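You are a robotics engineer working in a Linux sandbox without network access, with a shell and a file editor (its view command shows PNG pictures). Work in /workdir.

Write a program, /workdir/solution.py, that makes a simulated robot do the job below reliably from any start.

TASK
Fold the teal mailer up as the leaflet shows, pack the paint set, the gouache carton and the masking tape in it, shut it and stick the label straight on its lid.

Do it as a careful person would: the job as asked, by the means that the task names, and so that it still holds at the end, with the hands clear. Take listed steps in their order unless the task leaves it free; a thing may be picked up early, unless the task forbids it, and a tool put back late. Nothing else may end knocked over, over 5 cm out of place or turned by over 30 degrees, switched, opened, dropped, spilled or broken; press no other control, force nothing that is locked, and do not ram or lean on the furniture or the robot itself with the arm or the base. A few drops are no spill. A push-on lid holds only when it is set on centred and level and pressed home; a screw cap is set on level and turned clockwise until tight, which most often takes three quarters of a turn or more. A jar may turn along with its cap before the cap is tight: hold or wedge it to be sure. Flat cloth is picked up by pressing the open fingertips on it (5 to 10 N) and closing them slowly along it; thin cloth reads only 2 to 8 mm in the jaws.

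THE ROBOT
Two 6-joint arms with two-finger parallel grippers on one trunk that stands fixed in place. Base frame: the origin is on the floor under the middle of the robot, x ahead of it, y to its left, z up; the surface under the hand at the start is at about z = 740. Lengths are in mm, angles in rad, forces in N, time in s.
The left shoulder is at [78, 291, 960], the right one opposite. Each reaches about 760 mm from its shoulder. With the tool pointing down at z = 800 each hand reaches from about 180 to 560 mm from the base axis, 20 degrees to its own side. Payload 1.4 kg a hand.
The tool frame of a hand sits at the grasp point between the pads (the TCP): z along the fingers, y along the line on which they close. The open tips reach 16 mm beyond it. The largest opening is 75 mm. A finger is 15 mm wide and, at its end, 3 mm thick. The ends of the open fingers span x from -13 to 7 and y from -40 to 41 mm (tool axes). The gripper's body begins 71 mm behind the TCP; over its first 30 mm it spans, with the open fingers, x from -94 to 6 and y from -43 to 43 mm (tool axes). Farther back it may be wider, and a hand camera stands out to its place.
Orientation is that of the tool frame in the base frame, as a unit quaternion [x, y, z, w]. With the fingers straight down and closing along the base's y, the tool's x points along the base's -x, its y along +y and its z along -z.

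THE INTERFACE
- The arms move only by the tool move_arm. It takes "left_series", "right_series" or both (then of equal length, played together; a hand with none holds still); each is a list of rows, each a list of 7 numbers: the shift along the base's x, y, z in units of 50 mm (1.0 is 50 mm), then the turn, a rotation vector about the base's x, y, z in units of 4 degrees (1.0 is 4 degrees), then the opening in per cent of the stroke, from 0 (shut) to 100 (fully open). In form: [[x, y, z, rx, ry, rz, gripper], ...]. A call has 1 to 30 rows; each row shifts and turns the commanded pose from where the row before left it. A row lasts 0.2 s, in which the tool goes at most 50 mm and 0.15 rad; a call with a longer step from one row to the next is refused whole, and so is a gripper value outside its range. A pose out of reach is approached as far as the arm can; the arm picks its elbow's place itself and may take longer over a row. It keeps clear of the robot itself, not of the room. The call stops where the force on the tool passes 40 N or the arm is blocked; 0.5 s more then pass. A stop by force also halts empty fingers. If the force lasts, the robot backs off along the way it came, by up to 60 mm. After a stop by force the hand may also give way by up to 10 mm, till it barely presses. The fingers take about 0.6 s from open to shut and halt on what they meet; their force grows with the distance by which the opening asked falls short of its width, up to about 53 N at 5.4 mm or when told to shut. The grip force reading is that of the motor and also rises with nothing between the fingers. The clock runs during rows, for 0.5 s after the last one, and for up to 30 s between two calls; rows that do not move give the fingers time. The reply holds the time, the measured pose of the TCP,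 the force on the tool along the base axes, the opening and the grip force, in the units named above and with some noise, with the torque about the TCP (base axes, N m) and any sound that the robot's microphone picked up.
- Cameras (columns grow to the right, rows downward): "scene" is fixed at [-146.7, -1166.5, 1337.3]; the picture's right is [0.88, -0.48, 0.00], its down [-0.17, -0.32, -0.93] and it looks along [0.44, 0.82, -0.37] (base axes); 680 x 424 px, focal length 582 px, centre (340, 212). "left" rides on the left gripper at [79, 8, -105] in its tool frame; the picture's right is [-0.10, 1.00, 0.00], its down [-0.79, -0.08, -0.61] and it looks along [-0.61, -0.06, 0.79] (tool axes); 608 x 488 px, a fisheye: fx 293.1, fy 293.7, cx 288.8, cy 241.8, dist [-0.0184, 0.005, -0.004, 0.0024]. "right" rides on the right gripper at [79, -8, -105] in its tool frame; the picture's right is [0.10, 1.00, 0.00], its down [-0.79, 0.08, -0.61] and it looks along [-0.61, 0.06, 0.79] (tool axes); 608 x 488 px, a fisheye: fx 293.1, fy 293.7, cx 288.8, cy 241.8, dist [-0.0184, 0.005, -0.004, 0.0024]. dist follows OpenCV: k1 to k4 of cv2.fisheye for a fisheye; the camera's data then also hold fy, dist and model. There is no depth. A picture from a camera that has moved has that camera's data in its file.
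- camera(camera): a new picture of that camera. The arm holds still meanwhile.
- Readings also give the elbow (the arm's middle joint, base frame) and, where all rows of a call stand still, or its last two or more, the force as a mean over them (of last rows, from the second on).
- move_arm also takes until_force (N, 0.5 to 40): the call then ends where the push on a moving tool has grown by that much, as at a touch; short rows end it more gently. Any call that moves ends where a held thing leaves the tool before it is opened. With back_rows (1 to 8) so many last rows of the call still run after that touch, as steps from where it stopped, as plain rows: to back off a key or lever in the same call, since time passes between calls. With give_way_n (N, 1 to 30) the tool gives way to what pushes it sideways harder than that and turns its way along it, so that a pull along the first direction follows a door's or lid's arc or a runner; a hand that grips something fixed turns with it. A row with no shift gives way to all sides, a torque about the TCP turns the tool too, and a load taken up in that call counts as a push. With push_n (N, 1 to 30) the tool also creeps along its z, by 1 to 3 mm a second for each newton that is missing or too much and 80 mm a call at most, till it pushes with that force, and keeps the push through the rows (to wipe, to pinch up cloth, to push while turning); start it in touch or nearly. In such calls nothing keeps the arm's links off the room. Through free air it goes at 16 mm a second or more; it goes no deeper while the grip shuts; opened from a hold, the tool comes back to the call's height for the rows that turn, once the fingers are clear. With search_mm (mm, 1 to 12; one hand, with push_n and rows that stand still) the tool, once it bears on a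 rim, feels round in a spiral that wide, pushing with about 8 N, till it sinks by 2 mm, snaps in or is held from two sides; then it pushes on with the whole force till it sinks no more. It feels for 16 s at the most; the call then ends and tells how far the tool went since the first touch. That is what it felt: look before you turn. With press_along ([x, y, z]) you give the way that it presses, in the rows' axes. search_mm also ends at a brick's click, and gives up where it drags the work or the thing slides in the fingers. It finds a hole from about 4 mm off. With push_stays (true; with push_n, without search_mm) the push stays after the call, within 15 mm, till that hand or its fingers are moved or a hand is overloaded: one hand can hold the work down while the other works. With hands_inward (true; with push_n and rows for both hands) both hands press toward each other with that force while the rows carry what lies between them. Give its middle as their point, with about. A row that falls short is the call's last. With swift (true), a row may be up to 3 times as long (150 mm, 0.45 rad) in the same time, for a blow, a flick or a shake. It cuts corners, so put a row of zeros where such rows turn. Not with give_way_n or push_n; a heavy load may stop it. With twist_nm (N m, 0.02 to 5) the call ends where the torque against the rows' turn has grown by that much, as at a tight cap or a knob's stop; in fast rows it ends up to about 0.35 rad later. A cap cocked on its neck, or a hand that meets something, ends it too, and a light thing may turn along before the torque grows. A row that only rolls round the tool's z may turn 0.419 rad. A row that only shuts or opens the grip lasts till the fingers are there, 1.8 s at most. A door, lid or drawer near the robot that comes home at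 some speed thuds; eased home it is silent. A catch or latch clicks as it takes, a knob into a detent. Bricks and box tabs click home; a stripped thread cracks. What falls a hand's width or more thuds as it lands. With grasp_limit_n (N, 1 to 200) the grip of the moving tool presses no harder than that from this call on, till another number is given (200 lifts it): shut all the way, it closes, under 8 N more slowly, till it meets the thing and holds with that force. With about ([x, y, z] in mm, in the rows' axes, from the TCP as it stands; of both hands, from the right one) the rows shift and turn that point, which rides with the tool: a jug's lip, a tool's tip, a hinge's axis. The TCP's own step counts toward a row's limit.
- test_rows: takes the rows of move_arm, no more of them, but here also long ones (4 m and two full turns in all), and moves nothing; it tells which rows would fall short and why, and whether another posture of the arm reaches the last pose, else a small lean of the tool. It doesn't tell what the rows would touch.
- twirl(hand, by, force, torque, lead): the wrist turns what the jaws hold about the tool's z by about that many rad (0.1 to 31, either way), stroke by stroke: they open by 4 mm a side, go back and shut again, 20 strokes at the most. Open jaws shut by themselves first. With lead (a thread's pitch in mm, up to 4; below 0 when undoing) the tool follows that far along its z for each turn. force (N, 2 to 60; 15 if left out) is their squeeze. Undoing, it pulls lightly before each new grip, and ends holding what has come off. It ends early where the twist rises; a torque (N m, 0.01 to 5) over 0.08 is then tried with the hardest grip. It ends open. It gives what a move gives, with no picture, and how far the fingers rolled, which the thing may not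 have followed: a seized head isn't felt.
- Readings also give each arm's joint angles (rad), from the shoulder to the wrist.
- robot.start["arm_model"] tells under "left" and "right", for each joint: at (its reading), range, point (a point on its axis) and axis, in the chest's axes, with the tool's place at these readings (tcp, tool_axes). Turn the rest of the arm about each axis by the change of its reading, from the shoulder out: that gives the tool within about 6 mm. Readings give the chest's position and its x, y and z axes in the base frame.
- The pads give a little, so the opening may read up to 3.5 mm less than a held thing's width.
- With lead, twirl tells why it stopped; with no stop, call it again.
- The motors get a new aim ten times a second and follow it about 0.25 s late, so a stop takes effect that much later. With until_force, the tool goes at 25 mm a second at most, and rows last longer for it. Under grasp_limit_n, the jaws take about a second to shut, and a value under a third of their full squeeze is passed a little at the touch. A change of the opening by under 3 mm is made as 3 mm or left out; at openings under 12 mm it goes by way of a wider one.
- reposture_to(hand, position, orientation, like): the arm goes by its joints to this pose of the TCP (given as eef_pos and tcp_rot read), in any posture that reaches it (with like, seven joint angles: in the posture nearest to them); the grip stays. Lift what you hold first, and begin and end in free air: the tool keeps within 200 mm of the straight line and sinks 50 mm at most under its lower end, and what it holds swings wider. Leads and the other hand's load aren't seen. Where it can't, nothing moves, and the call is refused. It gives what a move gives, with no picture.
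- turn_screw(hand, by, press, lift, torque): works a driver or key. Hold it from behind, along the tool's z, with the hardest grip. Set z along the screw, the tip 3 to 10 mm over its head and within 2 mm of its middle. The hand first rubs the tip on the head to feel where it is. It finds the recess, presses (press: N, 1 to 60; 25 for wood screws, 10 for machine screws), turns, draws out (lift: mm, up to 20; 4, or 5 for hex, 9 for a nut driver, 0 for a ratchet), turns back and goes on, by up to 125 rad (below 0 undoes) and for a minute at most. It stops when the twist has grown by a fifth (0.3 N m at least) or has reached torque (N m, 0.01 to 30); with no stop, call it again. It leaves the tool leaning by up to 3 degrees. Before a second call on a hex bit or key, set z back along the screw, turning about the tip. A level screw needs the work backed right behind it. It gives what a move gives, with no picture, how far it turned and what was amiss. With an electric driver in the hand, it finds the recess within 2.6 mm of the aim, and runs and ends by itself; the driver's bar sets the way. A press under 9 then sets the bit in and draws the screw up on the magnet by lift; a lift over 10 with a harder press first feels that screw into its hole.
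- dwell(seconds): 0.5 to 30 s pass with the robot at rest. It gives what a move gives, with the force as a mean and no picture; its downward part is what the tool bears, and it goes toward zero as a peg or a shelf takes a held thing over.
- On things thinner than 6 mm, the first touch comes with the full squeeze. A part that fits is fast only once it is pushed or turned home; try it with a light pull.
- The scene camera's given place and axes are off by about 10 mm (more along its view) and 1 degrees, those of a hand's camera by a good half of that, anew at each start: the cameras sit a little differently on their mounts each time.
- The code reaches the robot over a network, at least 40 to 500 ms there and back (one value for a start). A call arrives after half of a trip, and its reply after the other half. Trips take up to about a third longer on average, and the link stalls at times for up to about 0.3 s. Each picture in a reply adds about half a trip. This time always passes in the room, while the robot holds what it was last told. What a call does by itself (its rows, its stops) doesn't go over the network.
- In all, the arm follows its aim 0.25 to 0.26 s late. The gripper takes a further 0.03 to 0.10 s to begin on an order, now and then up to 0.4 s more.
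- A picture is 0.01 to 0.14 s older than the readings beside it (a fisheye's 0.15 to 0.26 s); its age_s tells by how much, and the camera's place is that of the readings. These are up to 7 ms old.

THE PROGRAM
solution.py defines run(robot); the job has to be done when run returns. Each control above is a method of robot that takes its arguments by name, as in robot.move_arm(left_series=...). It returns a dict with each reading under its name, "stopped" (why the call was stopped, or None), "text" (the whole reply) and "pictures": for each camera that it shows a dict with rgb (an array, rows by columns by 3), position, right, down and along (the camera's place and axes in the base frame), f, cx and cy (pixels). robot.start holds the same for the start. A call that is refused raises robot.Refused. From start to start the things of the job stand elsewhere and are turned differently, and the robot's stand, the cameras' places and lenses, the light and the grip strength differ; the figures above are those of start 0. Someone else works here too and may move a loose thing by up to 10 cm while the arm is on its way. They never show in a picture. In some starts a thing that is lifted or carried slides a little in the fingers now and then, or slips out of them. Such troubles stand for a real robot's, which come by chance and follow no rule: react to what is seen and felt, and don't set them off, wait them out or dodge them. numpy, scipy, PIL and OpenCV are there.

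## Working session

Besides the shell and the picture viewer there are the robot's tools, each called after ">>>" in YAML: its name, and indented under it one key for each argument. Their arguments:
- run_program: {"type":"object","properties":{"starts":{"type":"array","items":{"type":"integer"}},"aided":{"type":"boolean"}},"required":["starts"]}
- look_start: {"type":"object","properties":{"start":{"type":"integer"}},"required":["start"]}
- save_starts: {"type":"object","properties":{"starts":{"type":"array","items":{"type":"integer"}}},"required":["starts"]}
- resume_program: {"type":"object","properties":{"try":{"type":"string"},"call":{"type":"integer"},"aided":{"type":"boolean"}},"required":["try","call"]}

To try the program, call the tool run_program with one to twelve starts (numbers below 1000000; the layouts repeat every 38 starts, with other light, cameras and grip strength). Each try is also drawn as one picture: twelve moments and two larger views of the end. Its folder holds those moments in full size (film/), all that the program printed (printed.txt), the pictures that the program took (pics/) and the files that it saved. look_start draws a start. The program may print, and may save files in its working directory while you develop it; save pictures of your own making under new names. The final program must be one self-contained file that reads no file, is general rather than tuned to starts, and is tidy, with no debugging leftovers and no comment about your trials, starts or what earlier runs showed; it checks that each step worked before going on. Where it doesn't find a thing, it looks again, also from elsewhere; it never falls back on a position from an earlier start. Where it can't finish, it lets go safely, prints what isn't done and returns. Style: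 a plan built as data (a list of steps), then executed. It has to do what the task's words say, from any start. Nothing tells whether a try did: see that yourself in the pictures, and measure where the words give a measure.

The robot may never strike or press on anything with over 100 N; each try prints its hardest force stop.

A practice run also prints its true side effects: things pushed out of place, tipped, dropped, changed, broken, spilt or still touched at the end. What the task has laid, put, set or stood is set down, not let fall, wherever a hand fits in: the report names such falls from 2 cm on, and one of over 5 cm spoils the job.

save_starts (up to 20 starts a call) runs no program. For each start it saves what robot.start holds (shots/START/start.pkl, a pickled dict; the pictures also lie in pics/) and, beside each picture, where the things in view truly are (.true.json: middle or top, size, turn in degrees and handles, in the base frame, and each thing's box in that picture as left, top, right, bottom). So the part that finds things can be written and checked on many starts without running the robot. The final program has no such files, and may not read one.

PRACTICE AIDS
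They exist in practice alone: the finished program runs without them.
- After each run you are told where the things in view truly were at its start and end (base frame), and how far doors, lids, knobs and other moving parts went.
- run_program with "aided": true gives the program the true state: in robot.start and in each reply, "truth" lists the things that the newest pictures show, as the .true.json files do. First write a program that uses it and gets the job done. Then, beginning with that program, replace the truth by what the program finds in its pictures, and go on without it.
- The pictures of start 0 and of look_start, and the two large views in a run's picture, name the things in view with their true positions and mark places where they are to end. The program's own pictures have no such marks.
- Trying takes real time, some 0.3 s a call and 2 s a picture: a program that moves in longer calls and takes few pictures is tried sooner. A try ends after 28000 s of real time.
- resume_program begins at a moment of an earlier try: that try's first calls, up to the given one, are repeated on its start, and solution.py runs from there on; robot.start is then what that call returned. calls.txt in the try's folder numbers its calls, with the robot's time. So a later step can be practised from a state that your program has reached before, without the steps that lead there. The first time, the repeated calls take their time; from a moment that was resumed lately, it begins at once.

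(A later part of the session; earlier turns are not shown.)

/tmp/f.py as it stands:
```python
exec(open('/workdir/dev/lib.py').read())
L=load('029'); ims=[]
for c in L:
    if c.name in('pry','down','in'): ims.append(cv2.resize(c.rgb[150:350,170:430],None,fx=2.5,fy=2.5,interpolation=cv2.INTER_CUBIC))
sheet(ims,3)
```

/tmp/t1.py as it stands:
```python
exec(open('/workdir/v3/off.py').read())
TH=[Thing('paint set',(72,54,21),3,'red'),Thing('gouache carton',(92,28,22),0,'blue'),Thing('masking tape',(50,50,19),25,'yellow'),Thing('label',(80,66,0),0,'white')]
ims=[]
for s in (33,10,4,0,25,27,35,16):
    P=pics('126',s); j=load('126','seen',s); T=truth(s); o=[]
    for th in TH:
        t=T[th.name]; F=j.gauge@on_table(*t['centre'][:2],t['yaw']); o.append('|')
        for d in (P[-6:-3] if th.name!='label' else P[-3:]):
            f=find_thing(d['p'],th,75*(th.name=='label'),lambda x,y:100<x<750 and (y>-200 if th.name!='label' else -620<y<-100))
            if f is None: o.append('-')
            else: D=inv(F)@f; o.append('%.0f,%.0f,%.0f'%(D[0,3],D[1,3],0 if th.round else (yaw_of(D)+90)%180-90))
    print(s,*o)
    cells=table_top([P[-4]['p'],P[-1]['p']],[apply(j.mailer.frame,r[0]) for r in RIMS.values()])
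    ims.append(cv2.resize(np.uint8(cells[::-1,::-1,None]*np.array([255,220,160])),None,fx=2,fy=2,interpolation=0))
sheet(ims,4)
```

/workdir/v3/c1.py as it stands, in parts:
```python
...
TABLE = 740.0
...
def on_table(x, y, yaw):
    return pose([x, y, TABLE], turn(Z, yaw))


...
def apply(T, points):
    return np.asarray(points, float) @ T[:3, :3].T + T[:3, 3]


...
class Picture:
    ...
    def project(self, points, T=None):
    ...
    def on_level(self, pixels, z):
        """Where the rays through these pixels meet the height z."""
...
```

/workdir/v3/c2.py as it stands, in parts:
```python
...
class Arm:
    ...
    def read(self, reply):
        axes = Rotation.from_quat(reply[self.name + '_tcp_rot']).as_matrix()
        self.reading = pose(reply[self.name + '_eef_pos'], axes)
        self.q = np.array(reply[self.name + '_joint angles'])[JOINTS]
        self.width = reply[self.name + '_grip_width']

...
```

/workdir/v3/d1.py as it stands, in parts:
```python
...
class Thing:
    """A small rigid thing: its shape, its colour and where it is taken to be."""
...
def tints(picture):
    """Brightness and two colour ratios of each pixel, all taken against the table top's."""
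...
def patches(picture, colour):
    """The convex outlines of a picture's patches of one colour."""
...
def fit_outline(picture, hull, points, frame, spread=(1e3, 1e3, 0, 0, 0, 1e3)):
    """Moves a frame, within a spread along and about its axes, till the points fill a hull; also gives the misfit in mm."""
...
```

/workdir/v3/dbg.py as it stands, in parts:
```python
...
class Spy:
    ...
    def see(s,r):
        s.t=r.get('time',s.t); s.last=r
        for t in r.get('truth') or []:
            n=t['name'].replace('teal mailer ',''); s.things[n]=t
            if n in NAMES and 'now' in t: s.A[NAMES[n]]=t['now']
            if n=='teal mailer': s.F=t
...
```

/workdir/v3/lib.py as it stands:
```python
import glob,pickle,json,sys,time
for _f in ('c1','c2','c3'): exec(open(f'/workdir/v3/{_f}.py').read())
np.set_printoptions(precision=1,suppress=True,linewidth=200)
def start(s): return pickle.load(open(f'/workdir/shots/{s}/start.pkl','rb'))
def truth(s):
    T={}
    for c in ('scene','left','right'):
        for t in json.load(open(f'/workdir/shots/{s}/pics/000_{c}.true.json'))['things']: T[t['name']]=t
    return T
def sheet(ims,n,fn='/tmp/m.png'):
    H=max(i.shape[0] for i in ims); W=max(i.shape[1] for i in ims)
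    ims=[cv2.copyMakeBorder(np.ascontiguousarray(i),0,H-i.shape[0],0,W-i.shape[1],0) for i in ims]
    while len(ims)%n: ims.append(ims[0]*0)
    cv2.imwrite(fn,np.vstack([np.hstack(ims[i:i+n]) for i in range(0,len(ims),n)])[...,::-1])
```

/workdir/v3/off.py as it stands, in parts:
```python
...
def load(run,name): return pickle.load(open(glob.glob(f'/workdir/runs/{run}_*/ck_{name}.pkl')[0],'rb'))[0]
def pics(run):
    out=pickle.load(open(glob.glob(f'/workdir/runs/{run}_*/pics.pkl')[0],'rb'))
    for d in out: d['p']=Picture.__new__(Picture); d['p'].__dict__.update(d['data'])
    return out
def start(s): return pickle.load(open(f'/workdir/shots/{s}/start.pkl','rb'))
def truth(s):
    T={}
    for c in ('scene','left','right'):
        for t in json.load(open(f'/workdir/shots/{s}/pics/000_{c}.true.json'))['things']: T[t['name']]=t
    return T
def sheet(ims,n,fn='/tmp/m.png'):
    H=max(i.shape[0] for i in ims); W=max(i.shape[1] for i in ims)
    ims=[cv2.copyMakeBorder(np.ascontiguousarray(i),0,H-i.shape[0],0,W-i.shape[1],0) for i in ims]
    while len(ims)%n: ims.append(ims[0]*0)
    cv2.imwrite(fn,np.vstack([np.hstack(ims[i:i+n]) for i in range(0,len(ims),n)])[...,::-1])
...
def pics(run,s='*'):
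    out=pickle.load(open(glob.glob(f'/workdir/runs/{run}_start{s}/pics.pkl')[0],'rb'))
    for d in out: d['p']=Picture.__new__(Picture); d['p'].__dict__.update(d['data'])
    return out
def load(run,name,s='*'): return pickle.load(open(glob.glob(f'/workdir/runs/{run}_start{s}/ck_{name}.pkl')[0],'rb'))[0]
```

```bash
cd /workdir/v2 && cat y1.py
```

```text
def front(j,peak=163):
    h,L=j.hands(1); c=(-26,-56.5)
    j.hold(L,[-26,18],aim(270,50,180),[0,-5,-25]); 
    say(j.prise(h,c,270,54.5,aim(90,9,180),14,28)); R=h.goal()[1]; h.move((h.tip(),R),([-26,-131,h.tip()[2]],R)); ck('pried')
    R=lambda a:aim(90,np.interp(a,[90,150],[28,45]),180)
    h.work_with(pad(R(0),270,20)); h.go(np.array([-26,-121,12.]),R(0),30,back=0,grip=20)
    h.move(([-26,-121,2],R(0),-3*Z),([-26,-107,2],R(0),5*Y-2*Z),step=4,rest=1)
    say(j.swing(h,c,270,[(a,r,R(a)) for a,r in ((15,49),(30,47),(45,44),(65,42),(85,42),(105,42),(122,42),(136,42),(146,43),(155,44),(peak,45))],3,24)); ck('f')
    h.move(*[(arc(c,270,a,44)[0],R(a)) for a in (150,120,95,75)],([-26,-100,80],R(70)),step=12,rest=1)
    L.withdraw(60); j.park(L.arm); j.mailer.angles={'front':87,('front ear',1):-38,('front ear',-1):-38}; ck('front')
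def back(j):
    h,L=j.hands(1); c=(0,56.5)
    j.hold(h,[0,-21],aim(90,11,180),[0,2,-20]); ck('held')
def back2(j):
    h,L=j.hands(1); c=(0,56.5)
    R=aim(270,14,180); say(j.prise(L,(0,95),90,172.5,R,5,38)); note(SPY.state(True)); L.move((L.tip(),R),(L.tip()+[0,50,-20],R)); ck('pried2')
    R=aim(270,35,180); L.work_with(pad(R,90,40)); L.go(np.array([0,280,10.]),R,60,grip=40)
    L.move(([0,280,5],R),([0,250,5],R),step=5,rest=1)
    if L.tip()[1]>258: raise Trouble('not under')
    L.move(*[(arc(c,90,a,r)[0],R,arc(c,90,a,r)[1]) for a,r in ((5,192),(15,190),(30,188),(45,186),(60,186),(75,186),(88,186))],step=25,rest=1)
    R=aim(270,35,180)
    L.move(*[(arc(c,90,a,r)[0],R) for a,r in ((65,190),(45,195),(42,250))],step=25,rest=1)
    ck('let')
    L.work_with(TIP); R=lambda a:aim(270,np.interp(a,[55,120],[72,40]),180)
    L.move(([0,290,70],R(50)),grip=0); L.move(([0,140,28],R(50)),(arc(c,90,45,46)[0],R(50)),step=15)
    f=j.swing(L,c,90,[(a,47,R(a)) for a in (60,75,90,105,115,125,133,140)],3,14); ck('147')
    L.move(*[(arc(c,90,a,44)[0],R(a)) for a in (140,120,90,65)],([0,150,50],R(55)),([0,260,70],R(55)),step=12,rest=1)
    j.mailer.angles.update(back=74,lid=-12); h.withdraw(110); j.park(h.arm); ck('back')
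PIN=np.array([-35,-56.5,32.]); PR=aim(0,25,180)
def slide(j,hand,end):
    m=j.mailer; hand.work_with(TIP); p,R=PIN,PR
    hand.go(p,R,260,back=45,grip=36); hand.move((p,R),grip=0,rest=4); m.angles['front']=90
    start=m.frame; stops=[]
    for t in np.linspace(0,1,5)[1:]:
        m.frame=blend(start,end,t); stops+=hand.way((p,R,-Z))[hand.arm]
    j.rig.move({hand.arm:stops},step=12,rest=2); hand.push(-15*Z)
def ear(j,near,side,wall,top=172):
    A=j.mailer.angles; name=wall+' ear'; y=1 if wall=='back' else -1; b0=A.get((name,side),0)
    near.work_with(TIP)
    def at(b,f=0):
        p,n,up=spot((name,1),{**A,(name,1):b},36,y*84)
        R=lean(np.interp(b,[30,160],[45,25]),np.interp(b,[60,140],[30,42])) if y>0 else lean(25,np.interp(b,[-50,40,100,155],[5,18,18,0]))
        return p-n*np.interp(b,[b0,b0+60],[14,6]),R,n*f
    p,R,_=at(b0-20); near.go(p+([40,0,0] if y>0 else [0,-12,0]),R,110,back=0,grip=0)
    near.move((p,R),*[at(b,np.interp(b,[0,170],[1,3])) for b in np.linspace(b0,top,8)],step=10,rest=2); note(SPY.state(True))
    p,R,_=at(135); near.move(at(top),at(135),(p+[10,0,45],R),step=12,rest=1); A[name,side]=88
def drag(j,hand,side):
    hand.work_with(TIP); A=j.mailer.angles; wall=A['back']
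    def at(a,f=0): return spot(('back ear',1),{'back':a,('back ear',1):90},31,56.5+15)[0]*[0,1,1]+[90,0,0],lean(0,np.interp(a,[60,90],[15,33])),-f*Z
    p,R,_=at(wall); hand.go(p+[7,0,0],R,110,back=50,grip=46)
    hand.move((p,R),grip=0,rest=7,grasp_limit_n=8)
    hand.move(at(wall,1),at((wall+90)/2,4),at(92,7),step=4,rest=1); hand.push(-7*Z,grasp_limit_n=200,rest=3); hand.push(-14*Z); A['back']=90
def stand(j,near):
    R=lean(0,16); near.work_with(TIP)
    near.go(np.array([45,-95,45.]),R,110,back=0,grip=0)
    near.move(([45,-85,42],R),([45,-62,42],R,3*Y),step=6,rest=2); near.move(([45,-62,42],R),([45,-80,42],R),([45,-90,80],R),step=8)
def chain(a,b,c,r,y=-10,name='inner'):
    return spot((name,1),{('outer',1):a,('top',1):b,('inner',1):c},r,y)
def fork(x,z,w,tilt,f=(0,0,0),y=-5,fw=28):
    R=lean(tilt,fw); return np.array([x,y,z])+w/2*np.array([cos(tilt),0,-sin(tilt)]),R,np.array(f,float),w
def scoop(a,b,c,tilt,force,d=20,y=-5):
    e,n,up=chain(a,b,c,53,y); s=max(a+b+c,99-tilt)
    back=np.array([cos(s),0,sin(s)]); return e-d*back-3*np.cross(back,Y),lean(tilt,25),n*force
def under(j,side):
    near,far=j.hands(side); p,R=far.goal(); T=about(np.array([-93,0,0.]),turn(Y,-6))
    far.move((apply(T,p),T[:3,:3]@R,-6*Z),step=8,rest=2); Rn=lean(38,25)
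    near.go(np.array([222,-5,14.]),Rn,110,back=20,grip=0)
    near.move(([222,-5,8],Rn),([192,-5,8],Rn,-X),step=5,rest=2)
    j.rig.move({**far.way((p,R,-14*Z)),**near.way(scoop(10,6,4,40,.7))},step=6,rest=2); ck('under')
    for s in ((22,11,6,44,1.2),(38,15,8,46,1.5),(55,18,8,46,1.5),(72,20,8,44,2),(88,22,9,42,2)): near.move(scoop(*s),step=8)
    ck('up')
def roll(j,side):
    near,far=j.hands(side)
    for s in ((70,80,45,36,(-2,0,-1)),(58,68,53,32,(-2.5,0,-2)),(52,58,48,24,(-3,0,-3)),(53,45,43,14,(-3,0,-4)),(57,35,38,6,(-3,0,-4)),(65,28,30,2,(-3,0,-4)),(75,26,20,0,(-2,0,-3)),(85,26,10,0,(-1,0,-1))):
        near.move(fork(*s),step=5,rest=1)
    near.move(fork(85,26,10,0)[:2],grip=0,rest=3); ck('shut')
def reach(h,p,R,push=ZERO,tol=2,most=4,n=3,**k):
    f=np.zeros(3); p=np.array(p,float)
    for _ in range(n):
        h.move((p,R,push+f),rest=1,**k); lag=p-h.tip()
        if norm(lag)<tol: break
        f=f+np.linalg.solve(h.axes().T@h.arm.give()@h.axes(),lag)*.8; f*=min(1,most/norm(f))
    return lag
def pinch(j,side,over=110):
    _,h=j.hands(-side); h.go(PIN,PR,over,back=45,grip=36); h.move((PIN,PR),grip=0,rest=4); h.push(-15*Z); j.mailer.angles['front']=90
def unpinch(j,side):
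    _,h=j.hands(-side); h.move((PIN,PR),step=8); h.move((PIN,PR),grip=36,rest=3); h.move((PIN+[-25,0,60],PR),(PIN+[-110,0,70],PR))
def under(j,side):
    near,far=j.hands(side); p,R=far.goal(); T=about(np.array([-93,0,0.]),turn(Y,-5))
    far.move((apply(T,p),T[:3,:3]@R,-6*Z),step=8,rest=2); Rn=lean(42,25)
    near.go(np.array([222,-5,16.]),Rn,110,back=20,grip=0)
    near.move(([222,-5,11],Rn),([196,-5,10],Rn),step=5,rest=1)
    j.rig.move({**far.way((p,R,-14*Z)),**near.way(scoop(10,6,4,42,.7))},step=6,rest=2); ck('under')
    for s in ((22,11,6,44,1.2),(38,15,8,46,1.5),(55,18,8,46,1.5),(72,20,8,44,2),(88,22,9,42,2)): near.move(scoop(*s),step=8)
    ck('up')
def roll(j,side):
    near,far=j.hands(side); R=lean(0,28)
    for s in ((70,80,45,36,(-2,0,-1)),(58,68,53,32,(-2.5,0,-2)),(52,58,48,24,(-3,0,-3)),(53,45,43,14,(-3,0,-4)),(57,33,38,6,(-3,0,-4)),(63,22,32,2,(-3,0,-4)),(68,13,30,0,(-2,0,-3))):
        near.move(fork(*s),step=5,rest=1)
    near.move(([90,-5,13],R,-2*Z),grip=0,rest=5); ck('shut')
    near.move(([88,-5,13],R),grip=36,rest=2); near.withdraw(70); near.move(([90,-5,72],R),grip=0,rest=3)
    near.move(([90,-5,62],R,-2*Z),([90,-5,62],R,-8*Z),rest=2); near.move(([90,-5,62],R),([90,-15,78],R)); ck('latched')
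WALL=np.array([90,-5,28.]); WR=lean(0,25)
def clamp(j,side):
    h,_=j.hands(side); h.go(WALL,WR,back=50,grip=40); h.move((WALL,WR),grip=0,rest=4); h.push(-12*Z)
def shove(j,hand,end):
    m=j.mailer; p,R=hand.goal(); start=m.frame; stops=[]
    for t in np.linspace(0,1,5):
        m.frame=blend(start,end,t); stops+=hand.way((p,R,-Z))[hand.arm]
    j.rig.move({hand.arm:stops},step=12,rest=2); hand.push(-12*Z)
def let_go(h,w=36,d=70): h.move(h.goal(),step=8); h.move(h.goal(),grip=w,rest=3); h.withdraw(d)
def topgrip(j,side):
    A=j.mailer.angles; _,h=j.hands(-side); p,n,up=spot('flap',A,18,-30); R=aim(0,25,180)
    h.go(p+n*1.5,R,260,back=50,grip=60); h.move((p+n*1.5,R),grip=0,rest=5)
    A['lid']=80-A['back']; A['flap']=10; q=spot('flap',A,18,-30)[0]-1.5*Y
    h.move((q,R),step=8,rest=1); h.push(-12*spot('lid',A,50,0)[2])
def stroke(hand,stops,force,most):
    forces=np.array([force,0.])
    for k,(p,n,u,R) in enumerate(stops+stops[-1:]*3):
        hand.move((p,R,forces@[n,u]),step=8); lag=np.array([n,u])@(p-hand.tip()); ways=np.array([n,u])@hand.axes().T; note(forces,lag)
        if k>=len(stops)-1 and (lag[0]<1.5 or forces[0]==most): break
        forces+=np.clip(.8*np.linalg.solve(ways@hand.arm.give()@ways.T,lag),-2,3)
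        forces[0]=np.clip(forces[0],0,most); forces[1]=np.clip(forces[1],-.4*forces[0],.4*forces[0])
def wing(j,side,top=172):
    near,far=j.hands(side); A=j.mailer.angles; near.work_with(TIP)
    def at(b):
        p,n,up=spot(('wing',1),{**A,('wing',1):b},35,111.7+66)
        return p-n*np.interp(b,[0,60,130,170],[10,4,4,0]),n,up,lean(np.interp(b,[30,160],[40,28]),np.interp(b,[20,140],[15,42]))
    p,n,_,R=at(0); near.go(p-n*12+[40,0,0],R,150,back=0,grip=0); near.move((p-n*12,R))
    stroke(near,[at(b) for b in (10,35,60,85,110,130,150,top)],2,6)
    near.move(*[at(b)[::3] for b in (top,150,120,85)],(at(85)[0]+[50,-10,20],at(85)[3]),step=12,rest=1); A['wing',side]=90
def flap(j,h):
    A=j.mailer.angles
    def at(a,f,push=0):
        p,n,up=spot('flap',{'back':A['back'],'lid':a-A['back'],'flap':f},18,-30); return p+1.5*n,turn(X,a+f-90)@aim(0,25,180),n*0
    h.move(h.goal(),step=8)
    for s in ((70,45),(50,85),(32,118),(20,140),(15,150)): h.move(at(*s),step=12); note(s)
    h.move(at(32,118),at(52,82),step=12,rest=1); let_go(h,40,70); A.update(lid=-38,flap=80)
def flap(j,h,top=150):
    A=j.mailer.angles
    def at(a,f):
        p,n,up=spot('flap',{'back':A['back'],'lid':a-A['back'],'flap':f},18,-30); return p+1.5*n,turn(X,a+f-90)@aim(0,25,180)
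    h.move(h.goal(),step=8)
    for s in ((70,45),(50,85),(35,115),(25,135),(20,top)): h.move(at(*s),step=12); note(s)
    h.move(at(35,115),at(55,80),step=12,rest=1); ck('folded'); let_go(h,40,70); A.update(lid=-20,flap=78)
def rest_on_wall(j,side,y=-25):
    h,_=j.hands(side); R=lean(35,25); h.work_with(TIP+np.sign(R[0,1])*3*Y)
    h.go(np.array([91.,y,68]),R,110,back=40,grip=0); h.move(([91,y,59],R,-2*Z),([91,y,59],R,-9*Z),rest=2)
def lidfork(o,f,pitch,r=28,d=None,w=None):
    """lid open by o degrees; the rear pad on the lid, the front pad on the flap"""
    A={'back':90,'lid':90-o,'flap':f}; R=turn(X,pitch)@aim(0,20,180); across=turn(X,pitch)@Y
    if d is None:
        q=spot('flap',A,r,-15)[0]; p,n,up=spot('lid',A,0,-15); s=np.linalg.solve(np.c_[up,-across][1:],(q-p)[1:]); p=p+up*s[0]; w=-s[1] if s[1]<0 else s[1]
    else: p=spot('lid',A,109-d,-15)[0]
    return p-across*w/2,R,w
def close(j):
    _,h=j.hands(-1); h.work_with(TIP); o=90-j.mailer.angles['lid']
    p,R,w=lidfork(o+9,80,0,d=16,w=75); h.go(p,R,260,back=60,grip=75)
    for o,pitch,d,f in ((95,0,16,1),(80,0,16,1.5),(65,3,18,1.5),(52,8,22,1.5)):
        p,R,w=lidfork(o,80,pitch,d=d,w=75); h.move((p,R,f*spot('lid',{'back':90,'lid':90-o},0,0)[1],w),step=10); note(o)
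    for o,f,pitch in ((44,95,10),(38,110,13),(31,112,16),(24,112,19),(18,108,22)):
        p,R,w=lidfork(o,f,pitch); h.move((p,R,np.array([0,1.5,-1.5]),w),step=6,rest=2); note(o,f,w)
    ck('in'); d=45
    for o,w,f in ((16,75,2),(8,75,3),(0,75,4),(0,75,10)):
        p,R,w=lidfork(o,90,22,d=d-(16-o)/2,w=w); h.move((p,R,-f*Z,w),step=6,rest=2); note(o)
    ck('down'); h.withdraw(70)
def clamp(j,side,p=(90,-25,38),R=lean(4,38)):
    h,_=j.hands(side); p=np.array(p,float); h.go(p,R,back=45,grip=36); h.move((p,R),grip=0,rest=4); h.push(-12*Z)
def clamp(j,side,p=(90,-33,40),R=lean(6,31)):
    h,_=j.hands(side); p=np.array(p,float); h.go(p,R,back=45,grip=36); h.move((p,R),grip=0,rest=4); h.push(-8*Z)
class Thing:
    def __init__(s,frame): s.frame=frame
def margin(arm,T):
    q,left=arm.solve(T,arm.rest); return -left if left>1 else min((q-arm.limits[0]).min(),(arm.limits[1]-q).min(),q[2]-.45)
def pick(j,name,limit,tilts=(12,20,28)):
    t=SPY.things[name]; arm=j.rig.left; F=j.gauge@on_table(*t['centre'][:2],t['yaw'])
    opts=[(min(.4,*(margin(arm,h.pose(Z*z,aim(0,tilt,180))) for z in (8,70)))-tilt/100,tilt,h) for tilt in tilts for yaw in range(0,360,30 if 'tape' in name else 180) for h in [Hand(j.rig,arm,Thing(nudged(F,[0,0,0,0,0,yaw])))]]
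    b=j.hands(1)[1]
    if abs(b.goal()[0][0])<100: b.go(np.array([-230,-20,110.]),b.goal()[1],back=0)
    m,tilt,h=max(opts,key=lambda o:o[0]); note(m,tilt); R=aim(0,tilt,180); p=np.array([0,0,7.])
    h.go(p+Z*35,R,150,back=0,grip=75); h.move((p,R),step=10,rest=1); h.move((p,R),grip=0,rest=7,grasp_limit_n=limit); arm.holding=True
    z=h.tip()[2]; h.move((p+Z*110,R)); return R,z
def put(j,name,R,z,x,y):
    _,h=j.hands(1); p=np.array([x,y,z+BOARD]); w=h.arm.width
    h.go(np.array([-230,-20,110.]),R,110,back=0); h.go(p+Z*75,R,back=0); h.move((p+Z*12,R),step=12,rest=1); h.move((p,R,-Z),step=4,rest=1); h.arm.holding=False
    h.move((p,R),grip=w+7,rest=5); h.move((p+Z*80,R),step=12); say(name,apply(inv(true_frame()),SPY.things[name]['centre']),SPY.things[name]['yaw'])
def nudge(j,x,y0,y1):
    _,h=j.hands(1); R=turn(X,12)@aim(0,12,180)
    h.go(np.array([x,y0,80.]),R,back=0,grip=0); h.move(([x,y0,12],R),step=12); h.move(([x,y1,12],R),step=5,rest=2); h.move(([x,y0,14],R),([x,y0,90],R),step=12)
def lower(j):
    _,h=j.hands(-1); h.work_with(TIP); R=aim(0,22,180); a0=j.mailer.angles['lid']
    def at(a,off=0):
        p,n,up=spot('lid',{'back':90,'lid':a},np.interp(a,[0,75],[94,72]),-10); return p-n*(off+np.interp(a,[-35,0,50,80],[17,5,3,0])),R
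    h.go(*at(a0,16),250,back=50,grip=0); h.move(*[at(a) for a in np.linspace(a0,76,9)],step=12,rest=1); ck('lowered')
    h.move(*[at(a) for a in (60,45,30)],(at(30)[0]+[-10,0,50],R),step=15); j.mailer.angles['lid']=38
def tuck(j):
    _,h=j.hands(-1); h.work_with(TIP); w=42
    def at(y,z,pitch,w=w,push=0): return np.array([-10,y,z])+turn(X,pitch)@Y*w/2,turn(X,pitch)@aim(0,18,180),-Z*push,w
    h.go(*at(-42,150,0)[:2],back=20,grip=w)
    for s in ((-42,125,2),(-42,110,5),(-42,95,10),(-43,80,14),(-45,69,15),(-49,62,14)): h.move(at(*s,push=2),step=5,rest=1)
    ck('in')
    def rear(y,z,pitch,push): return np.array([-10,y,z])-turn(X,pitch)@Y*37.5,turn(X,pitch)@aim(0,18,180),-Z*push,75
    h.move(rear(-10,72,16,2),step=4,rest=2); h.move(rear(-22,64,16,3),rear(-30,58,16,4),step=4,rest=2); h.move(rear(-30,58,16,9),rest=2); ck('down')
    h.move(rear(-30,58,16,0),rear(-30,80,16,0),step=8); h.move(rear(-30,140,16,0),rest=5)
def lower(j):
    _,h=j.hands(-1); h.work_with(TIP); a0=j.mailer.angles['lid']
    def at(a,off=0):
        p,n,up=spot('lid',{'back':90,'lid':a},np.interp(a,[-35,0,75],[101,94,72]),np.interp(a,[-30,30],[-35,-15]))
        return p+Y*off-n*np.interp(a,[-35,0,50,80],[13,7,3,0]),turn(X,np.interp(a,[-30,20],[12,0]))@aim(0,np.interp(a,[-30,60],[42,28]),180)
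    h.go(*at(a0,14),200,back=70,grip=0); ck('behind')
    for a in np.linspace(a0,76,9): h.move(at(a),step=12); note(round(a))
    h.move(at(76),rest=25); ck('lowered')
    h.move(*[at(a) for a in (60,45,30)],(at(30)[0]+[-10,0,50],at(30)[1]),step=15); j.mailer.angles['lid']=38
_pick=pick
def pick(j,name,limit):
    for _ in range(3):
        try: return _pick(j,name,limit)
        except Trouble as e:
            say('slip'); a=j.rig.left; a.holding=False; a.grip=75; j.rig.travel(a,[shifted(a.goal(),Z*30)])
    raise Trouble('no')
def lidat(a,off=0,r=None,push=0):
    p,n,up=spot('lid',{'back':90,'lid':a},r or np.interp(a,[-35,0,60],[101,94,70]),np.interp(a,[-30,30],[-30,-20]))
    return p+Y*off-n*np.interp(a,[-35,0,50,80],[13,7,3,0]),turn(X,np.interp(a,[-30,20],[12,0]))@aim(0,np.interp(a,[-30,60],[42,38]),180),n*push
SR=turn(X,35)@aim(0,30,180)
def shut(j):
    _,h=j.hands(-1); _,L=j.hands(1); h.work_with(TIP); L.work_with(TIP); a0=j.mailer.angles['lid']
    L.go(np.array([10,-72,42.]),SR,110,back=30,grip=0); L.move(([10,-62,42],SR),step=5,rest=1); ck('stop')
    for a in np.linspace(a0,58,8): h.move(lidat(a,push=1),step=12); note(round(a))
    h.move(lidat(58,push=1.5),rest=10); ck('lowered')
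    L.move(([10,-74,44],SR),([10,-74,76],SR),step=8); L.move(([10,-48,76],SR,Y),step=4,rest=2); ck('pushed')
    for a,y,z in ((65,-49,70),(72,-51,66),(78,-54,64)):
        j.rig.move({**h.way(lidat(a,push=2)),**L.way(([10,y,z],SR,Y))},step=4,rest=2)
    ck('in'); L.move(([10,-80,70],SR)); L.withdraw(50)
    h.move(lidat(90,push=3),step=4,rest=2); h.move(lidat(90,push=9),rest=20); ck('down')
    h.move(lidat(90),lidat(80),lidat(65),lidat(50),step=6,rest=5); h.withdraw(60)
def flapat(a,f,r,x=10):
    p,n,up=spot('flap',{'back':90,'lid':a,'flap':f},r,x); return p-3*n,SR,n
def together(j,steps,tol=2):
    """steps: {hand:(p,R,n)}; each hand pushes along n as hard as it takes"""
    F={}
    for step in steps:
        for k in range(4):
            ways={}
            for h,(p,R,n) in step.items(): F.setdefault(h,np.zeros(3)); ways.update(h.way((p,R,F[h])))
            j.rig.move(ways,step=5,rest=1); worst=0
            for h,(p,R,n) in step.items():
                lag=p-h.tip(); worst=max(worst,lag@n); d=.7*np.linalg.solve(h.axes().T@h.arm.give()@h.axes(),lag); F[h]=F[h]+d*min(1,2/norm(d)); F[h]*=min(1,8/norm(F[h]))
            if worst<tol: break
def lid2(a,r=70):
    p,R,_=lidat(a,r=r); return p,R,spot('lid',{'back':90,'lid':a},0,0)[1]
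def shut2(j):
    _,h=j.hands(-1); _,L=j.hands(1); h.work_with(TIP); L.work_with(TIP)
    h.go(*lidat(42,r=70)[:2],back=30,grip=0); L.go(np.array([10,-92,100.]),SR,110,back=30,grip=0)
    together(j,[{h:lid2(a),L:(np.array([10,-92,100.]),SR,ZERO)} for a in (52,58)]+[{h:lid2(a),L:flapat(a,f,r)} for a,f,r in ((58,72,30),(58,90,30),(58,110,30),(64,112,29),(70,112,26),(75,108,20))]); ck('in')
    p,R=L.goal(); L.move((p+[0,-25,8],R)); L.withdraw(50)
    h.move(lidat(90,r=80,push=4),step=4,rest=2); h.move(lidat(90,r=80,push=10),rest=20); ck('down')
    h.move(lidat(90,r=80),lidat(80,r=80),lidat(65,r=80),lidat(50,r=80),step=6,rest=5); h.withdraw(60)
def shut3(j):
    _,h=j.hands(-1); _,L=j.hands(1); h.work_with(TIP); L.work_with(TIP); a0=j.mailer.angles['lid']; f0=j.mailer.angles['flap']
    h.go(*lidat(a0,14)[:2],200,back=70,grip=0)
    L.go(np.array([10,-72,42.]),SR,110,back=30,grip=0); L.move(([10,-62,42],SR),step=5,rest=1); ck('stop')
    h.move(*[lidat(a,push=1) for a in np.linspace(a0,40,7)],step=12)
    together(j,[{h:lid2(a)} for a in (48,56)]); h.move((*h.goal(),h.axes().T@h.arm.push),rest=10); ck('lowered')
    L.move(([10,-80,46],SR),([10,-80,100],SR),step=10)
    together(j,[{h:lid2(a),L:flapat(a,f,r)} for a,f,r in ((58,f0,30),(60,106,30),(65,110,29),(70,108,26),(75,104,20))]); ck('in')
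    p,R=L.goal(); L.move((p+[0,-25,8],R)); L.withdraw(50)
    h.move(lidat(90,r=80,push=3),step=4,rest=2); h.move(lidat(90,r=80,push=7),rest=2); h.move(lidat(90,r=80,push=12),rest=20); ck('down')
    h.move(lidat(90,r=80),lidat(80,r=80),lidat(65,r=80),lidat(50,r=80),step=6,rest=5); h.withdraw(60)
def LR(az,pitch,roll):
    z=bearing(90+az)*cos(pitch)-Z*sin(pitch); x=roll*unit(np.cross(z,Z)); return np.c_[x,np.cross(z,x),z]
def lab(): t=SPY.things['label']; note('label',t['centre'],t['yaw'],t.get('tilt'),t['size'],t['foot_top_z'])
def lab(): t=SPY.things['label']; f=SPY.things['label feeder']; note('label',t['centre'],t['yaw'],t.get('tilt'),t['foot_top_z'],'feeder',f['centre'],f['tilt'],SPY.last.get('right_force'))
def LR2(az,bend,roll): return turn(X,-bend)@LR(az,0,roll)
def tabgrip(bend,az=28,x=12,d=9,z=75,roll=-1):
    return np.array([x,-11,z])-d*LR(0,bend,1)[:,2],LR2(az,bend,roll)
def peel(j,bend):
    rig=j.rig; t=SPY.things['label']; F=j.gauge@on_table(*t['centre'][:2],t['yaw']); h=Hand(rig,rig.right,Thing(F))
    p,R=tabgrip(bend); h.go(*tabgrip(bend,d=49),200,back=0,grip=40); h.move((p,R),step=8,rest=2); h.move((p,R),grip=0,rest=6); z=h.tip()[2]; lab(); ck('pinched')
    for tw in (12,16,20,24):
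        h.move((p,turn(Y,-tw)@R),step=30,rest=2); note(tw,SPY.last['right_ft_torque']); lab(); h.move((p,R,3*Z),rest=2); lab()
        if h.tip()[2]-z>7 or 'DRY' in globals(): break
    else: raise Trouble('stuck')
    h.move((p+Z*60,R)); lab()
def lab(F=None):
    t=SPY.things['label']; f=SPY.things['label feeder']; c=apply(inv(F)@JOB.gauge,t['centre']) if F is not None else t['centre']
    note('lab',c,round(t['yaw']-(yaw_of(inv(JOB.gauge)@F) if F is not None else 0)),'t',t.get('tilt'),np.array(t['foot_top_z'])-740,'fd',f['centre'][2],f['tilt'])
def peel(j,bend,az=35,x=15,roll=-1,tws=(9,13,17,21)):
    rig=j.rig; t=SPY.things['label']; F=j.gauge@on_table(*t['centre'][:2],t['yaw']); h=Hand(rig,rig.right,Thing(F)); b=LR(0,bend,1)[:,2]
    p,R=tabgrip(bend,az,x,roll=roll); h.go(p-b*40,turn(b,roll*tws[0])@R,200,back=0,grip=40)
    for tw in tws:
        Rt=turn(b,roll*tw)@R
        h.move((p,Rt),step=8,rest=2); h.move((p,Rt),grip=0,rest=6); z=h.tip()[2]; note(tw,SPY.last['right_ft_torque']); lab(F); h.move((p,Rt,3*Z),rest=2); lab(F)
        if h.tip()[2]-z>7 or 'DRY' in globals(): break
        h.move((p,Rt),rest=1); h.move((p,Rt),grip=20,rest=3)
    else: raise Trouble('stuck')
    h.move((p+Z*60,R),step=8,rest=2); lab(F)
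def lay(j,bend,az,x,d,roll=-1):
    rig=j.rig; h,L=j.hands(1); F=j.mailer.frame
    def at(phi,up=0):
        p,R=tabgrip(bend,az,x,d,58.5,roll); return p+[0,44*(1-cos(phi)),44*sin(phi)+up],R
    h.go(*at(bend,30),130,back=0); lab(F)
    L.go(np.array([-130,10,100.]),aim(0,35,180),150,back=0,grip=75); rig.look(rig.left); rig.look(rig.right); ck('over')
    for s in ((bend,12),(bend,4),(bend,0),(bend*.66,),(bend*.4,)):
        h.move(at(*s),step=4,rest=1); lab(F)
    rig.look(rig.left); rig.look(rig.right); ck('laid')
```

```bash
cd /workdir/v2 && for f in x19 x23 x28 x32 x34; do echo "--- $f"; sed -n '/^def experiment/,$p' $f.py; done; ls; cd ../v3; python3 /tmp/t1.py
```

```text
--- x19
def experiment(robot):
    j=begin(robot,'092','w1'); h,L=j.hands(1); cheat(); let_go(L,40,60); j.park(h.arm); L.go(np.array([-120,-40,170.]),lean(-10,20),back=0); cheat()
    clamp(j,-1); L=j.hands(-1)[0]; shove(j,L,on_table(375,20,-90)); let_go(L,40,60); L.go(np.array([200,-20,150.]),lean(25,10),back=0); cheat(); ck('c')
    topgrip(j,1); ck('t2'); cheat(); wing(j,-1); ck('w2'); clamp(j,-1); ck('cl'); flap(j,j.hands(-1)[1]); ck('flap')
--- x23
def experiment(robot):
    j=begin(robot,'095','cl'); h=j.hands(-1)[1]; A=j.mailer.angles
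    def at(a,f):
        p,n,up=spot('flap',{'back':A['back'],'lid':a-A['back'],'flap':f},18,-30); return p+1.5*n,turn(X,a+f-90)@aim(0,25,180)
    h.move(h.goal(),step=8)
    for s in ((70,45),(50,85),(35,115),(25,135),(20,150)): h.move(at(*s),step=12)
    for k in range(5): h.move(h.goal(),rest=24)
    h.move(at(35,115),at(50,90),step=12,rest=1); let_go(h,40,70)
    for k in range(4): h.move(h.goal(),rest=24)
    ck('flap')
--- x28
def experiment(robot):
    j=begin(robot,'098','flap'); j.mailer.angles.update(lid=-37,flap=88); let_go(j.hands(-1)[0],36,50); j.park(j.rig.right); cheat()
    put(j,'gouache carton',*pick(j,'gouache carton',8),5,6); cheat(); nudge(j,0,-22,22); cheat()
    put(j,'paint set',*pick(j,'paint set',22),-18,-12); cheat()
    put(j,'masking tape',*pick(j,'masking tape',8),43,-12)
    b=j.hands(1)[1]; b.go(np.array([-230,-20,110.]),b.goal()[1],back=0); cheat(); ck('packed')
    shut3(j); ck('shut')
--- x32
def experiment(robot):
    j=begin(robot,'105','parked'); rig=j.rig; peel(j,28,35,26,12); ck('free'); cheat(); lay(j,28,35,26,12)
--- x34
def experiment(robot):
    j=begin(robot,'124','over'); rig=j.rig; h,L=j.hands(1); F=j.mailer.frame; bend,az,x,d=28,35,26,12; R=aim(0,35,180)
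    def at(phi,up=0):
        p,R=tabgrip(bend,az,x,d,58.5); return p+[0,44*(1-cos(phi)),44*sin(phi)+up],R
    def press(x,y,f=5): L.move(([x,y,70],R),step=15); L.move(([x,y,60],R,-Z),([x,y,60],R,-f*Z),step=4,rest=2)
    L.arm.grip=0; press(-60,-20)
    for s in ((bend,12),(bend,4),(bend,0),(bend*.66,),(bend*.4,)):
        h.move(at(*s),step=4,rest=1); lab(F)
    rig.look(rig.right); ck('laid')
    L.move(([-60,-20,60],R),([-60,-20,74],R),step=8); press(-22,15); lab(F); rig.look(rig.right); ck('pressed')
    p,Rh=h.goal(); h.move((p+Z*4,Rh),grip=10,rest=4); lab(F); rig.look(rig.right)
    for k in (1,2,3,4): h.move((p+Z*4-Rh[:,2]*12*k,Rh),step=5,rest=1); lab(F)
    rig.look(rig.right); ck('off')
c1.py
c2.py
c3.py
c4.py
c5.py
c6.py
dbg.py
dry.py
drypatch.py
f.sh
lib.py
m.sh
off.py
p.py
t.sh
x1.py
x10.py
x11.py
x12.py
x13.py
x14.py
x15.py
x16.py
x17.py
x18.py
x19.py
x2.py
x20.py
x21.py
x22.py
x23.py
x24.py
x25.py
x26.py
x27.py
x28.py
x29.py
x3.py
x30.py
x31.py
x32.py
x33.py
x34.py
x35.py
x4.py
x5.py
x6.py
x7.py
x8.py
x9.py
y1.py
33 | - - 1,-0,0 | - - - | - - -0,-0,0 | 1,2,1 3,0,1 3,-1,1
10 | - - -1,-1,0 | - - - | -2,2,0 -0,-0,0 -1,0,0 | - 0,6,-0 0,5,-0
4 | - - - | - - - | - - 2,-1,0 | 1,2,0 3,3,-1 2,4,-0
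0 | 2,-4,0 1,-3,-1 - | - - - | 4,-2,0 3,-2,0 4,-2,0 | - 1,-2,-0 -
25 | - - -2,2,1 | - - - | 2,2,0 -1,3,0 - | - - -
27 | - - - | - - - | - -2,5,0 -2,4,0 | - - -
35 | -5,8,-1 -5,6,-0 - | - - - | -6,5,0 -5,4,0 -4,4,0 | - -4,-3,-0 -
16 | 2,0,-0 1,1,0 - | - - - | -1,0,0 1,-0,0 -1,-0,0 | - -0,1,-0 0,2,-1
```

```bash
cd /workdir/v3; cp /tmp/m.png /tmp/m1.png; cat > /tmp/t2.py <<'E'
exec(open('/workdir/v3/off.py').read())
ims=[]
for s in (33,10,4,0,25,27,35,16):
    P=pics('126',s); j=load('126','seen',s); T=truth(s)
    for n,k in (('paint set',-4),('gouache carton',-4),('masking tape',-4),('label',-1)):
        for k in ((-4,-5,-6) if n!='label' else (-1,-2)):
            p=P[k]['p']; uv=p.project(apply(j.gauge,T[n]['centre'])).astype(int)
            if 20<uv[0]<590 and 20<uv[1]<350: break
        c=cv2.getRectSubPix(p.rgb,(90,70),tuple(map(float,uv))); ims.append(cv2.resize(c,None,fx=2,fy=2,interpolation=cv2.INTER_CUBIC))
sheet(ims,8)
E
python3 /tmp/t2.py
```

```text
(no output)
```

View /tmp/m.png

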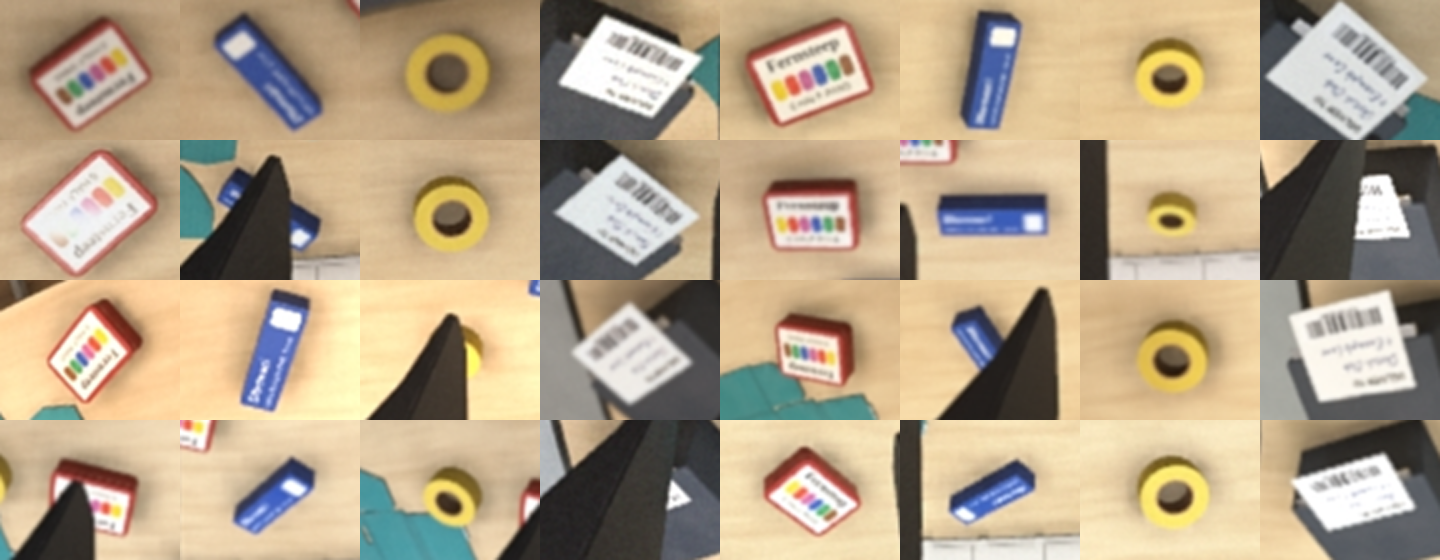

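View /tmp/m1.png

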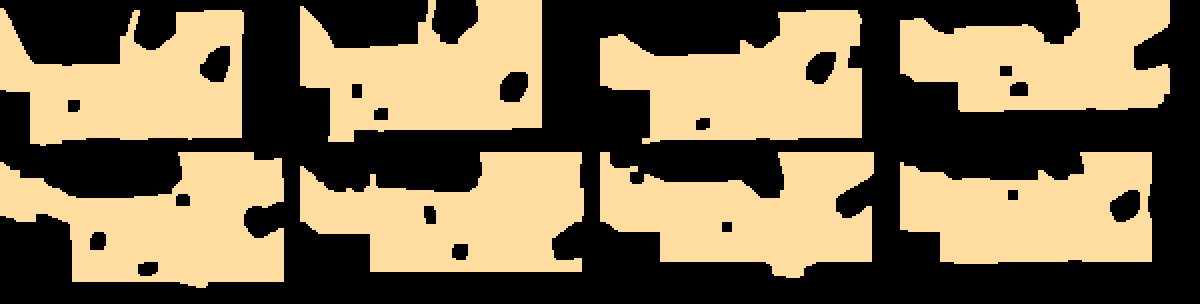

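```bash
cd /workdir/v3; cat > /tmp/t3.py <<'E'
exec(open('/workdir/v3/off.py').read())
print(sorted(map(int,os.listdir('/workdir/shots'))))
T=truth(11); print([ (k,v['size']) for k,v in T.items() if 'mailer ' not in k])
P=pics('126',10); p=P[-4]['p']
th=Thing('gouache carton',(92,28,22),0,'blue')
for hull in patches(p,'blue'):
    top = p.on_level(hull, TABLE + 15)
    (x, y), sides, yaw = cv2.minAreaRect(np.float32(top[:, :2])); print(x,y,sides,yaw)
    for a in (yaw,yaw+90): print(fit_outline(p,hull,th.points,on_table(x,y,a))[1])
print(th.points[:8])
for s in range(38):
    T=truth(s); f=lambda n:'%4.0f %4.0f %4.0f'%(*T[n]['centre'][:2],T[n]['yaw']) if n in T else '   -'
    print('%2d'%s,*[f(n)+' |' for n in ('teal mailer','label feeder','paint set','gouache carton','masking tape')],[ (k,np.round(v['centre'][:2]).astype(int).tolist(),round(v['yaw'])) for k,v in T.items() if 'leaf' in k])
E
python3 /tmp/t3.py
```

```text
[0, 1, 2, 3, 4, 5, 6, 7, 8, 9, 10, 11, 12, 13, 14, 15, 16, 17, 18, 19, 20, 21, 22, 23, 24, 25, 26, 27, 28, 29, 30, 31, 32, 33, 34, 35, 36, 37]
[('teal mailer', [186.0, 113.0, 3.0]), ('paint set', [72.0, 54.0, 21.0]), ('gouache carton', [92.0, 28.0, 22.0]), ('masking tape', [50.0, 50.0, 19.0]), ('label', [80.0, 66.0, 0.0]), ('sienna watercolour pan', [19.0, 30.0, 12.0]), ('lime watercolour pan', [19.0, 30.0, 12.0]), ('rose watercolour pan', [19.0, 30.0, 12.0]), ('label feeder', [120.0, 118.0, 75.0]), ('grey watercolour pan', [19.0, 30.0, 12.0])]
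388.2799377441406 504.5869445800781 (28.622390747070312, 91.63856506347656) 86.65479278564453
3.3972761461133705
3.3972859207661292
[[ 46.  14.   0.]
 [ 46.  14.   0.]
 [ 46.  14.   0.]
 [ 46.  14.   0.]
 [ 46.  14.   0.]
 [ 46.  14.   0.]
 [-46.  14.   0.]
 [-46.  14.   0.]]
 0  474  -78 -129 |    - |  401  197   83 |  494  246   84 |  643  205   25 | []
 1  467  -61  150 |    - |  565  399   26 |  301  252  -70 |  496  263   -9 | []
 2  349   40 -108 |  502 -260  -65 |  457  430  -48 |  337  362 -165 |  513  333   30 | []
 3  418 -197 -114 |    - |  330  216  -89 |  460  110   21 |  255   -8   12 | []
 4  316   39 -114 |    - |  234  280  -54 |  511  151   42 |  352  375   -5 | []
 5  331  -57 -113 |    - |  353  215 -117 |  457  405 -126 |  464  259    6 | []
 6  464 -103 -171 |    - |  593  133   83 |  443  156 -153 |  561  317 -164 | []
 7  384 -132   -3 |    - |  526  389   35 |  268  199  -84 |  342  341 -139 | []
 8  345  -65  175 |    - |  210  134  -29 |  405  234   52 |  411  116  -66 | []
 9  319    6 -124 |    - |  285  323 -120 |  407  407  -86 |  498  362  -79 | []
10  508   29   75 |    - |  276  386  109 |  385  503  176 |  407  302 -173 | []
11  424   25  -67 |  523 -301  -85 |  518  330   20 |  405  340  161 |  441  507  161 | []
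12  341  -79  -76 |    - |  486  316  -20 |  497  199  -59 |  398  152    3 | []
13  388  -89  -87 |    - |  575  148   70 |  302  331   -3 |  435  272 -115 | []
14  400  -90   50 |    - |  394  337  -12 |  291  214  -11 |  406  233  -64 | []
15  427 -109  -76 |    - |  312  165 -163 |  480  156  -40 |  583  140 -175 | []
16  471  -18 -116 |    - |  502  371   42 |  622  232  -58 |  371  413 -160 | []
17  473 -176   29 |    - |  318  186  -60 |  483  159 -123 |  488  296  -81 | []
18  337  -25 -112 |  427 -321  -63 |  279  407   -6 |  434  414   39 |  245  200   40 | []
19  342 -107  -74 |    - |  468  123  131 |  407  221  149 |  563  129  131 | []
20  388 -121 -125 |    - |  265  227  -32 |  463  162   30 |  258  104  178 | []
21  347 -179  -91 |    - |  273  151   30 |  430  109   -2 |  376  215   99 | []
22  516  -16  158 |  463 -396 -128 |  307  214 -177 |  508  197  101 |  439  384 -137 | []
23  432   58 -115 |    - |  267  387 -119 |  494  457  -95 |  313  245  104 | []
24  461   18   97 |    - |  315  156   77 |  438  312  157 |  278  317 -117 | []
25  396 -217  -11 |    - |  268   50  -64 |  402  289  156 |  500  178  -20 | []
26  486  -39 -107 |    - |  378  361 -163 |  594  361 -177 |  369  265 -149 | []
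27  461 -183  -88 |    - |  344    0 -112 |  520  129   12 |  354  247  -93 | []
28  382 -119  -98 |    - |  492  108  -87 |  328  305   -5 |  371  217   -6 | []
29  514  -84  142 |    - |  402  332   92 |  306  240 -165 |  415  199   10 | []
30  421  -30  161 |    - |  545  284   29 |  443  318   78 |  315  158   28 | []
31  410 -162   -2 |    - |  390  217  180 |  433  384  168 |  296  330   63 | []
32  377  -89 -112 |    - |  379  249  -13 |  502  168  146 |  318  139 -136 | []
33  394  -16  136 |    - |  321  427  -54 |  379  329 -147 |  209  277   74 | []
34  480  -43 -129 |    - |  406  257  125 |  531  382   42 |  556  259   98 | []
35  506 -158   86 |    - |  475  160 -113 |  582  224  133 |  443   63 -132 | []
36  398  -36  155 |    - |  272  299   71 |  399  291   80 |  438  143    4 | []
37  513 -138  114 |    - |  394  246  128 |  563   85  -14 |  295  207   86 | []
```

```bash
cd /workdir/v3; cat > /tmp/t3.py <<'E'
exec(open('/workdir/v3/off.py').read())
T=truth(11); print([(k,v['centre']) for k,v in T.items() if 'pan' in k or 'paint' in k])
for s in range(38):
    T=truth(s); print(s,[round(c) for c in (*T['label']['centre'][:2],T['label']['yaw'])] if 'label' in T else None,end='; ')
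print()
P=pics('126',10); p=P[-4]['p']; j=load('126','seen',10); T=truth(10)
uv=p.project(apply(j.gauge,T['gouache carton']['centre'])).astype(int); L=tints(p)
u,v=uv
for dv in range(-36,32,4): print(dv,p.rgb[v+dv,u+4],L[:,v+dv,u+4].round(2).tolist())
E
python3 /tmp/t3.py
```

```text
[('paint set', [518.0, 330.0, 750.0]), ('sienna watercolour pan', [393.0, -558.0, 752.0]), ('lime watercolour pan', [457.0, -557.0, 752.0]), ('rose watercolour pan', [393.0, -603.0, 752.0]), ('grey watercolour pan', [457.0, -605.0, 752.0])]
0 [513, -452, -80]; 1 [580, -297, -111]; 2 [456, -281, -65]; 3 [401, -458, -108]; 4 [452, -267, -125]; 5 [484, -357, -74]; 6 [486, -448, -98]; 7 [330, -360, -68]; 8 [319, -498, -65]; 9 [312, -317, -113]; 10 [358, -238, -122]; 11 [473, -305, -85]; 12 [447, -337, -80]; 13 [300, -432, -77]; 14 [545, -421, -80]; 15 [428, -431, -77]; 16 [517, -345, -63]; 17 [433, -482, -120]; 18 [382, -344, -63]; 19 [376, -400, -100]; 20 [342, -421, -70]; 21 [374, -454, -112]; 22 [424, -365, -128]; 23 [358, -337, -67]; 24 [439, -332, -77]; 25 [446, -528, -53]; 26 [578, -307, -95]; 27 [328, -534, -81]; 28 [403, -427, -127]; 29 [481, -413, -95]; 30 [515, -353, -97]; 31 [473, -345, -82]; 32 [451, -386, -73]; 33 [456, -259, -112]; 34 [534, -320, -115]; 35 [551, -470, -56]; 36 [498, -370, -68]; 37 [345, -411, -123]; 
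-36 [209 183 141] [-0.07000000029802322, -0.0, -0.009999999776482582]
-32 [181 156 120] [-0.2199999988079071, 0.0, -0.009999999776482582]
-28 [70 63 64] [-1.0099999904632568, -0.03999999910593033, -0.25999999046325684]
-24 [ 61  72 112] [-0.9399999976158142, -0.2800000011920929, -0.6600000262260437]
-20 [243 243 242] [0.18000000715255737, -0.14000000059604645, -0.27000001072883606]
-16 [254 250 232] [0.23000000417232513, -0.11999999731779099, -0.1899999976158142]
-12 [167 175 200] [-0.11999999731779099, -0.18000000715255737, -0.38999998569488525]
-8 [ 71  97 167] [-0.6899999976158142, -0.4300000071525574, -0.7799999713897705]
-4 [ 69  94 165] [-0.7099999785423279, -0.41999998688697815, -0.800000011920929]
0 [ 68  94 164] [-0.7099999785423279, -0.4300000071525574, -0.7900000214576721]
4 [ 69  94 159] [-0.6700000166893005, -0.4099999964237213, -0.7400000095367432]
8 [ 83 107 168] [-0.5799999833106995, -0.3700000047683716, -0.6899999976158142]
12 [107 128 184] [-0.4300000071525574, -0.3100000023841858, -0.6200000047683716]
16 [120 143 197] [-0.36000001430511475, -0.30000001192092896, -0.5899999737739563]
20 [100 122 177] [-0.4699999988079071, -0.3100000023841858, -0.6200000047683716]
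24 [ 78  95 148] [-0.6200000047683716, -0.28999999165534973, -0.6299999952316284]
28 [106 108 136] [-0.5, -0.12999999523162842, -0.44999998807907104]
```

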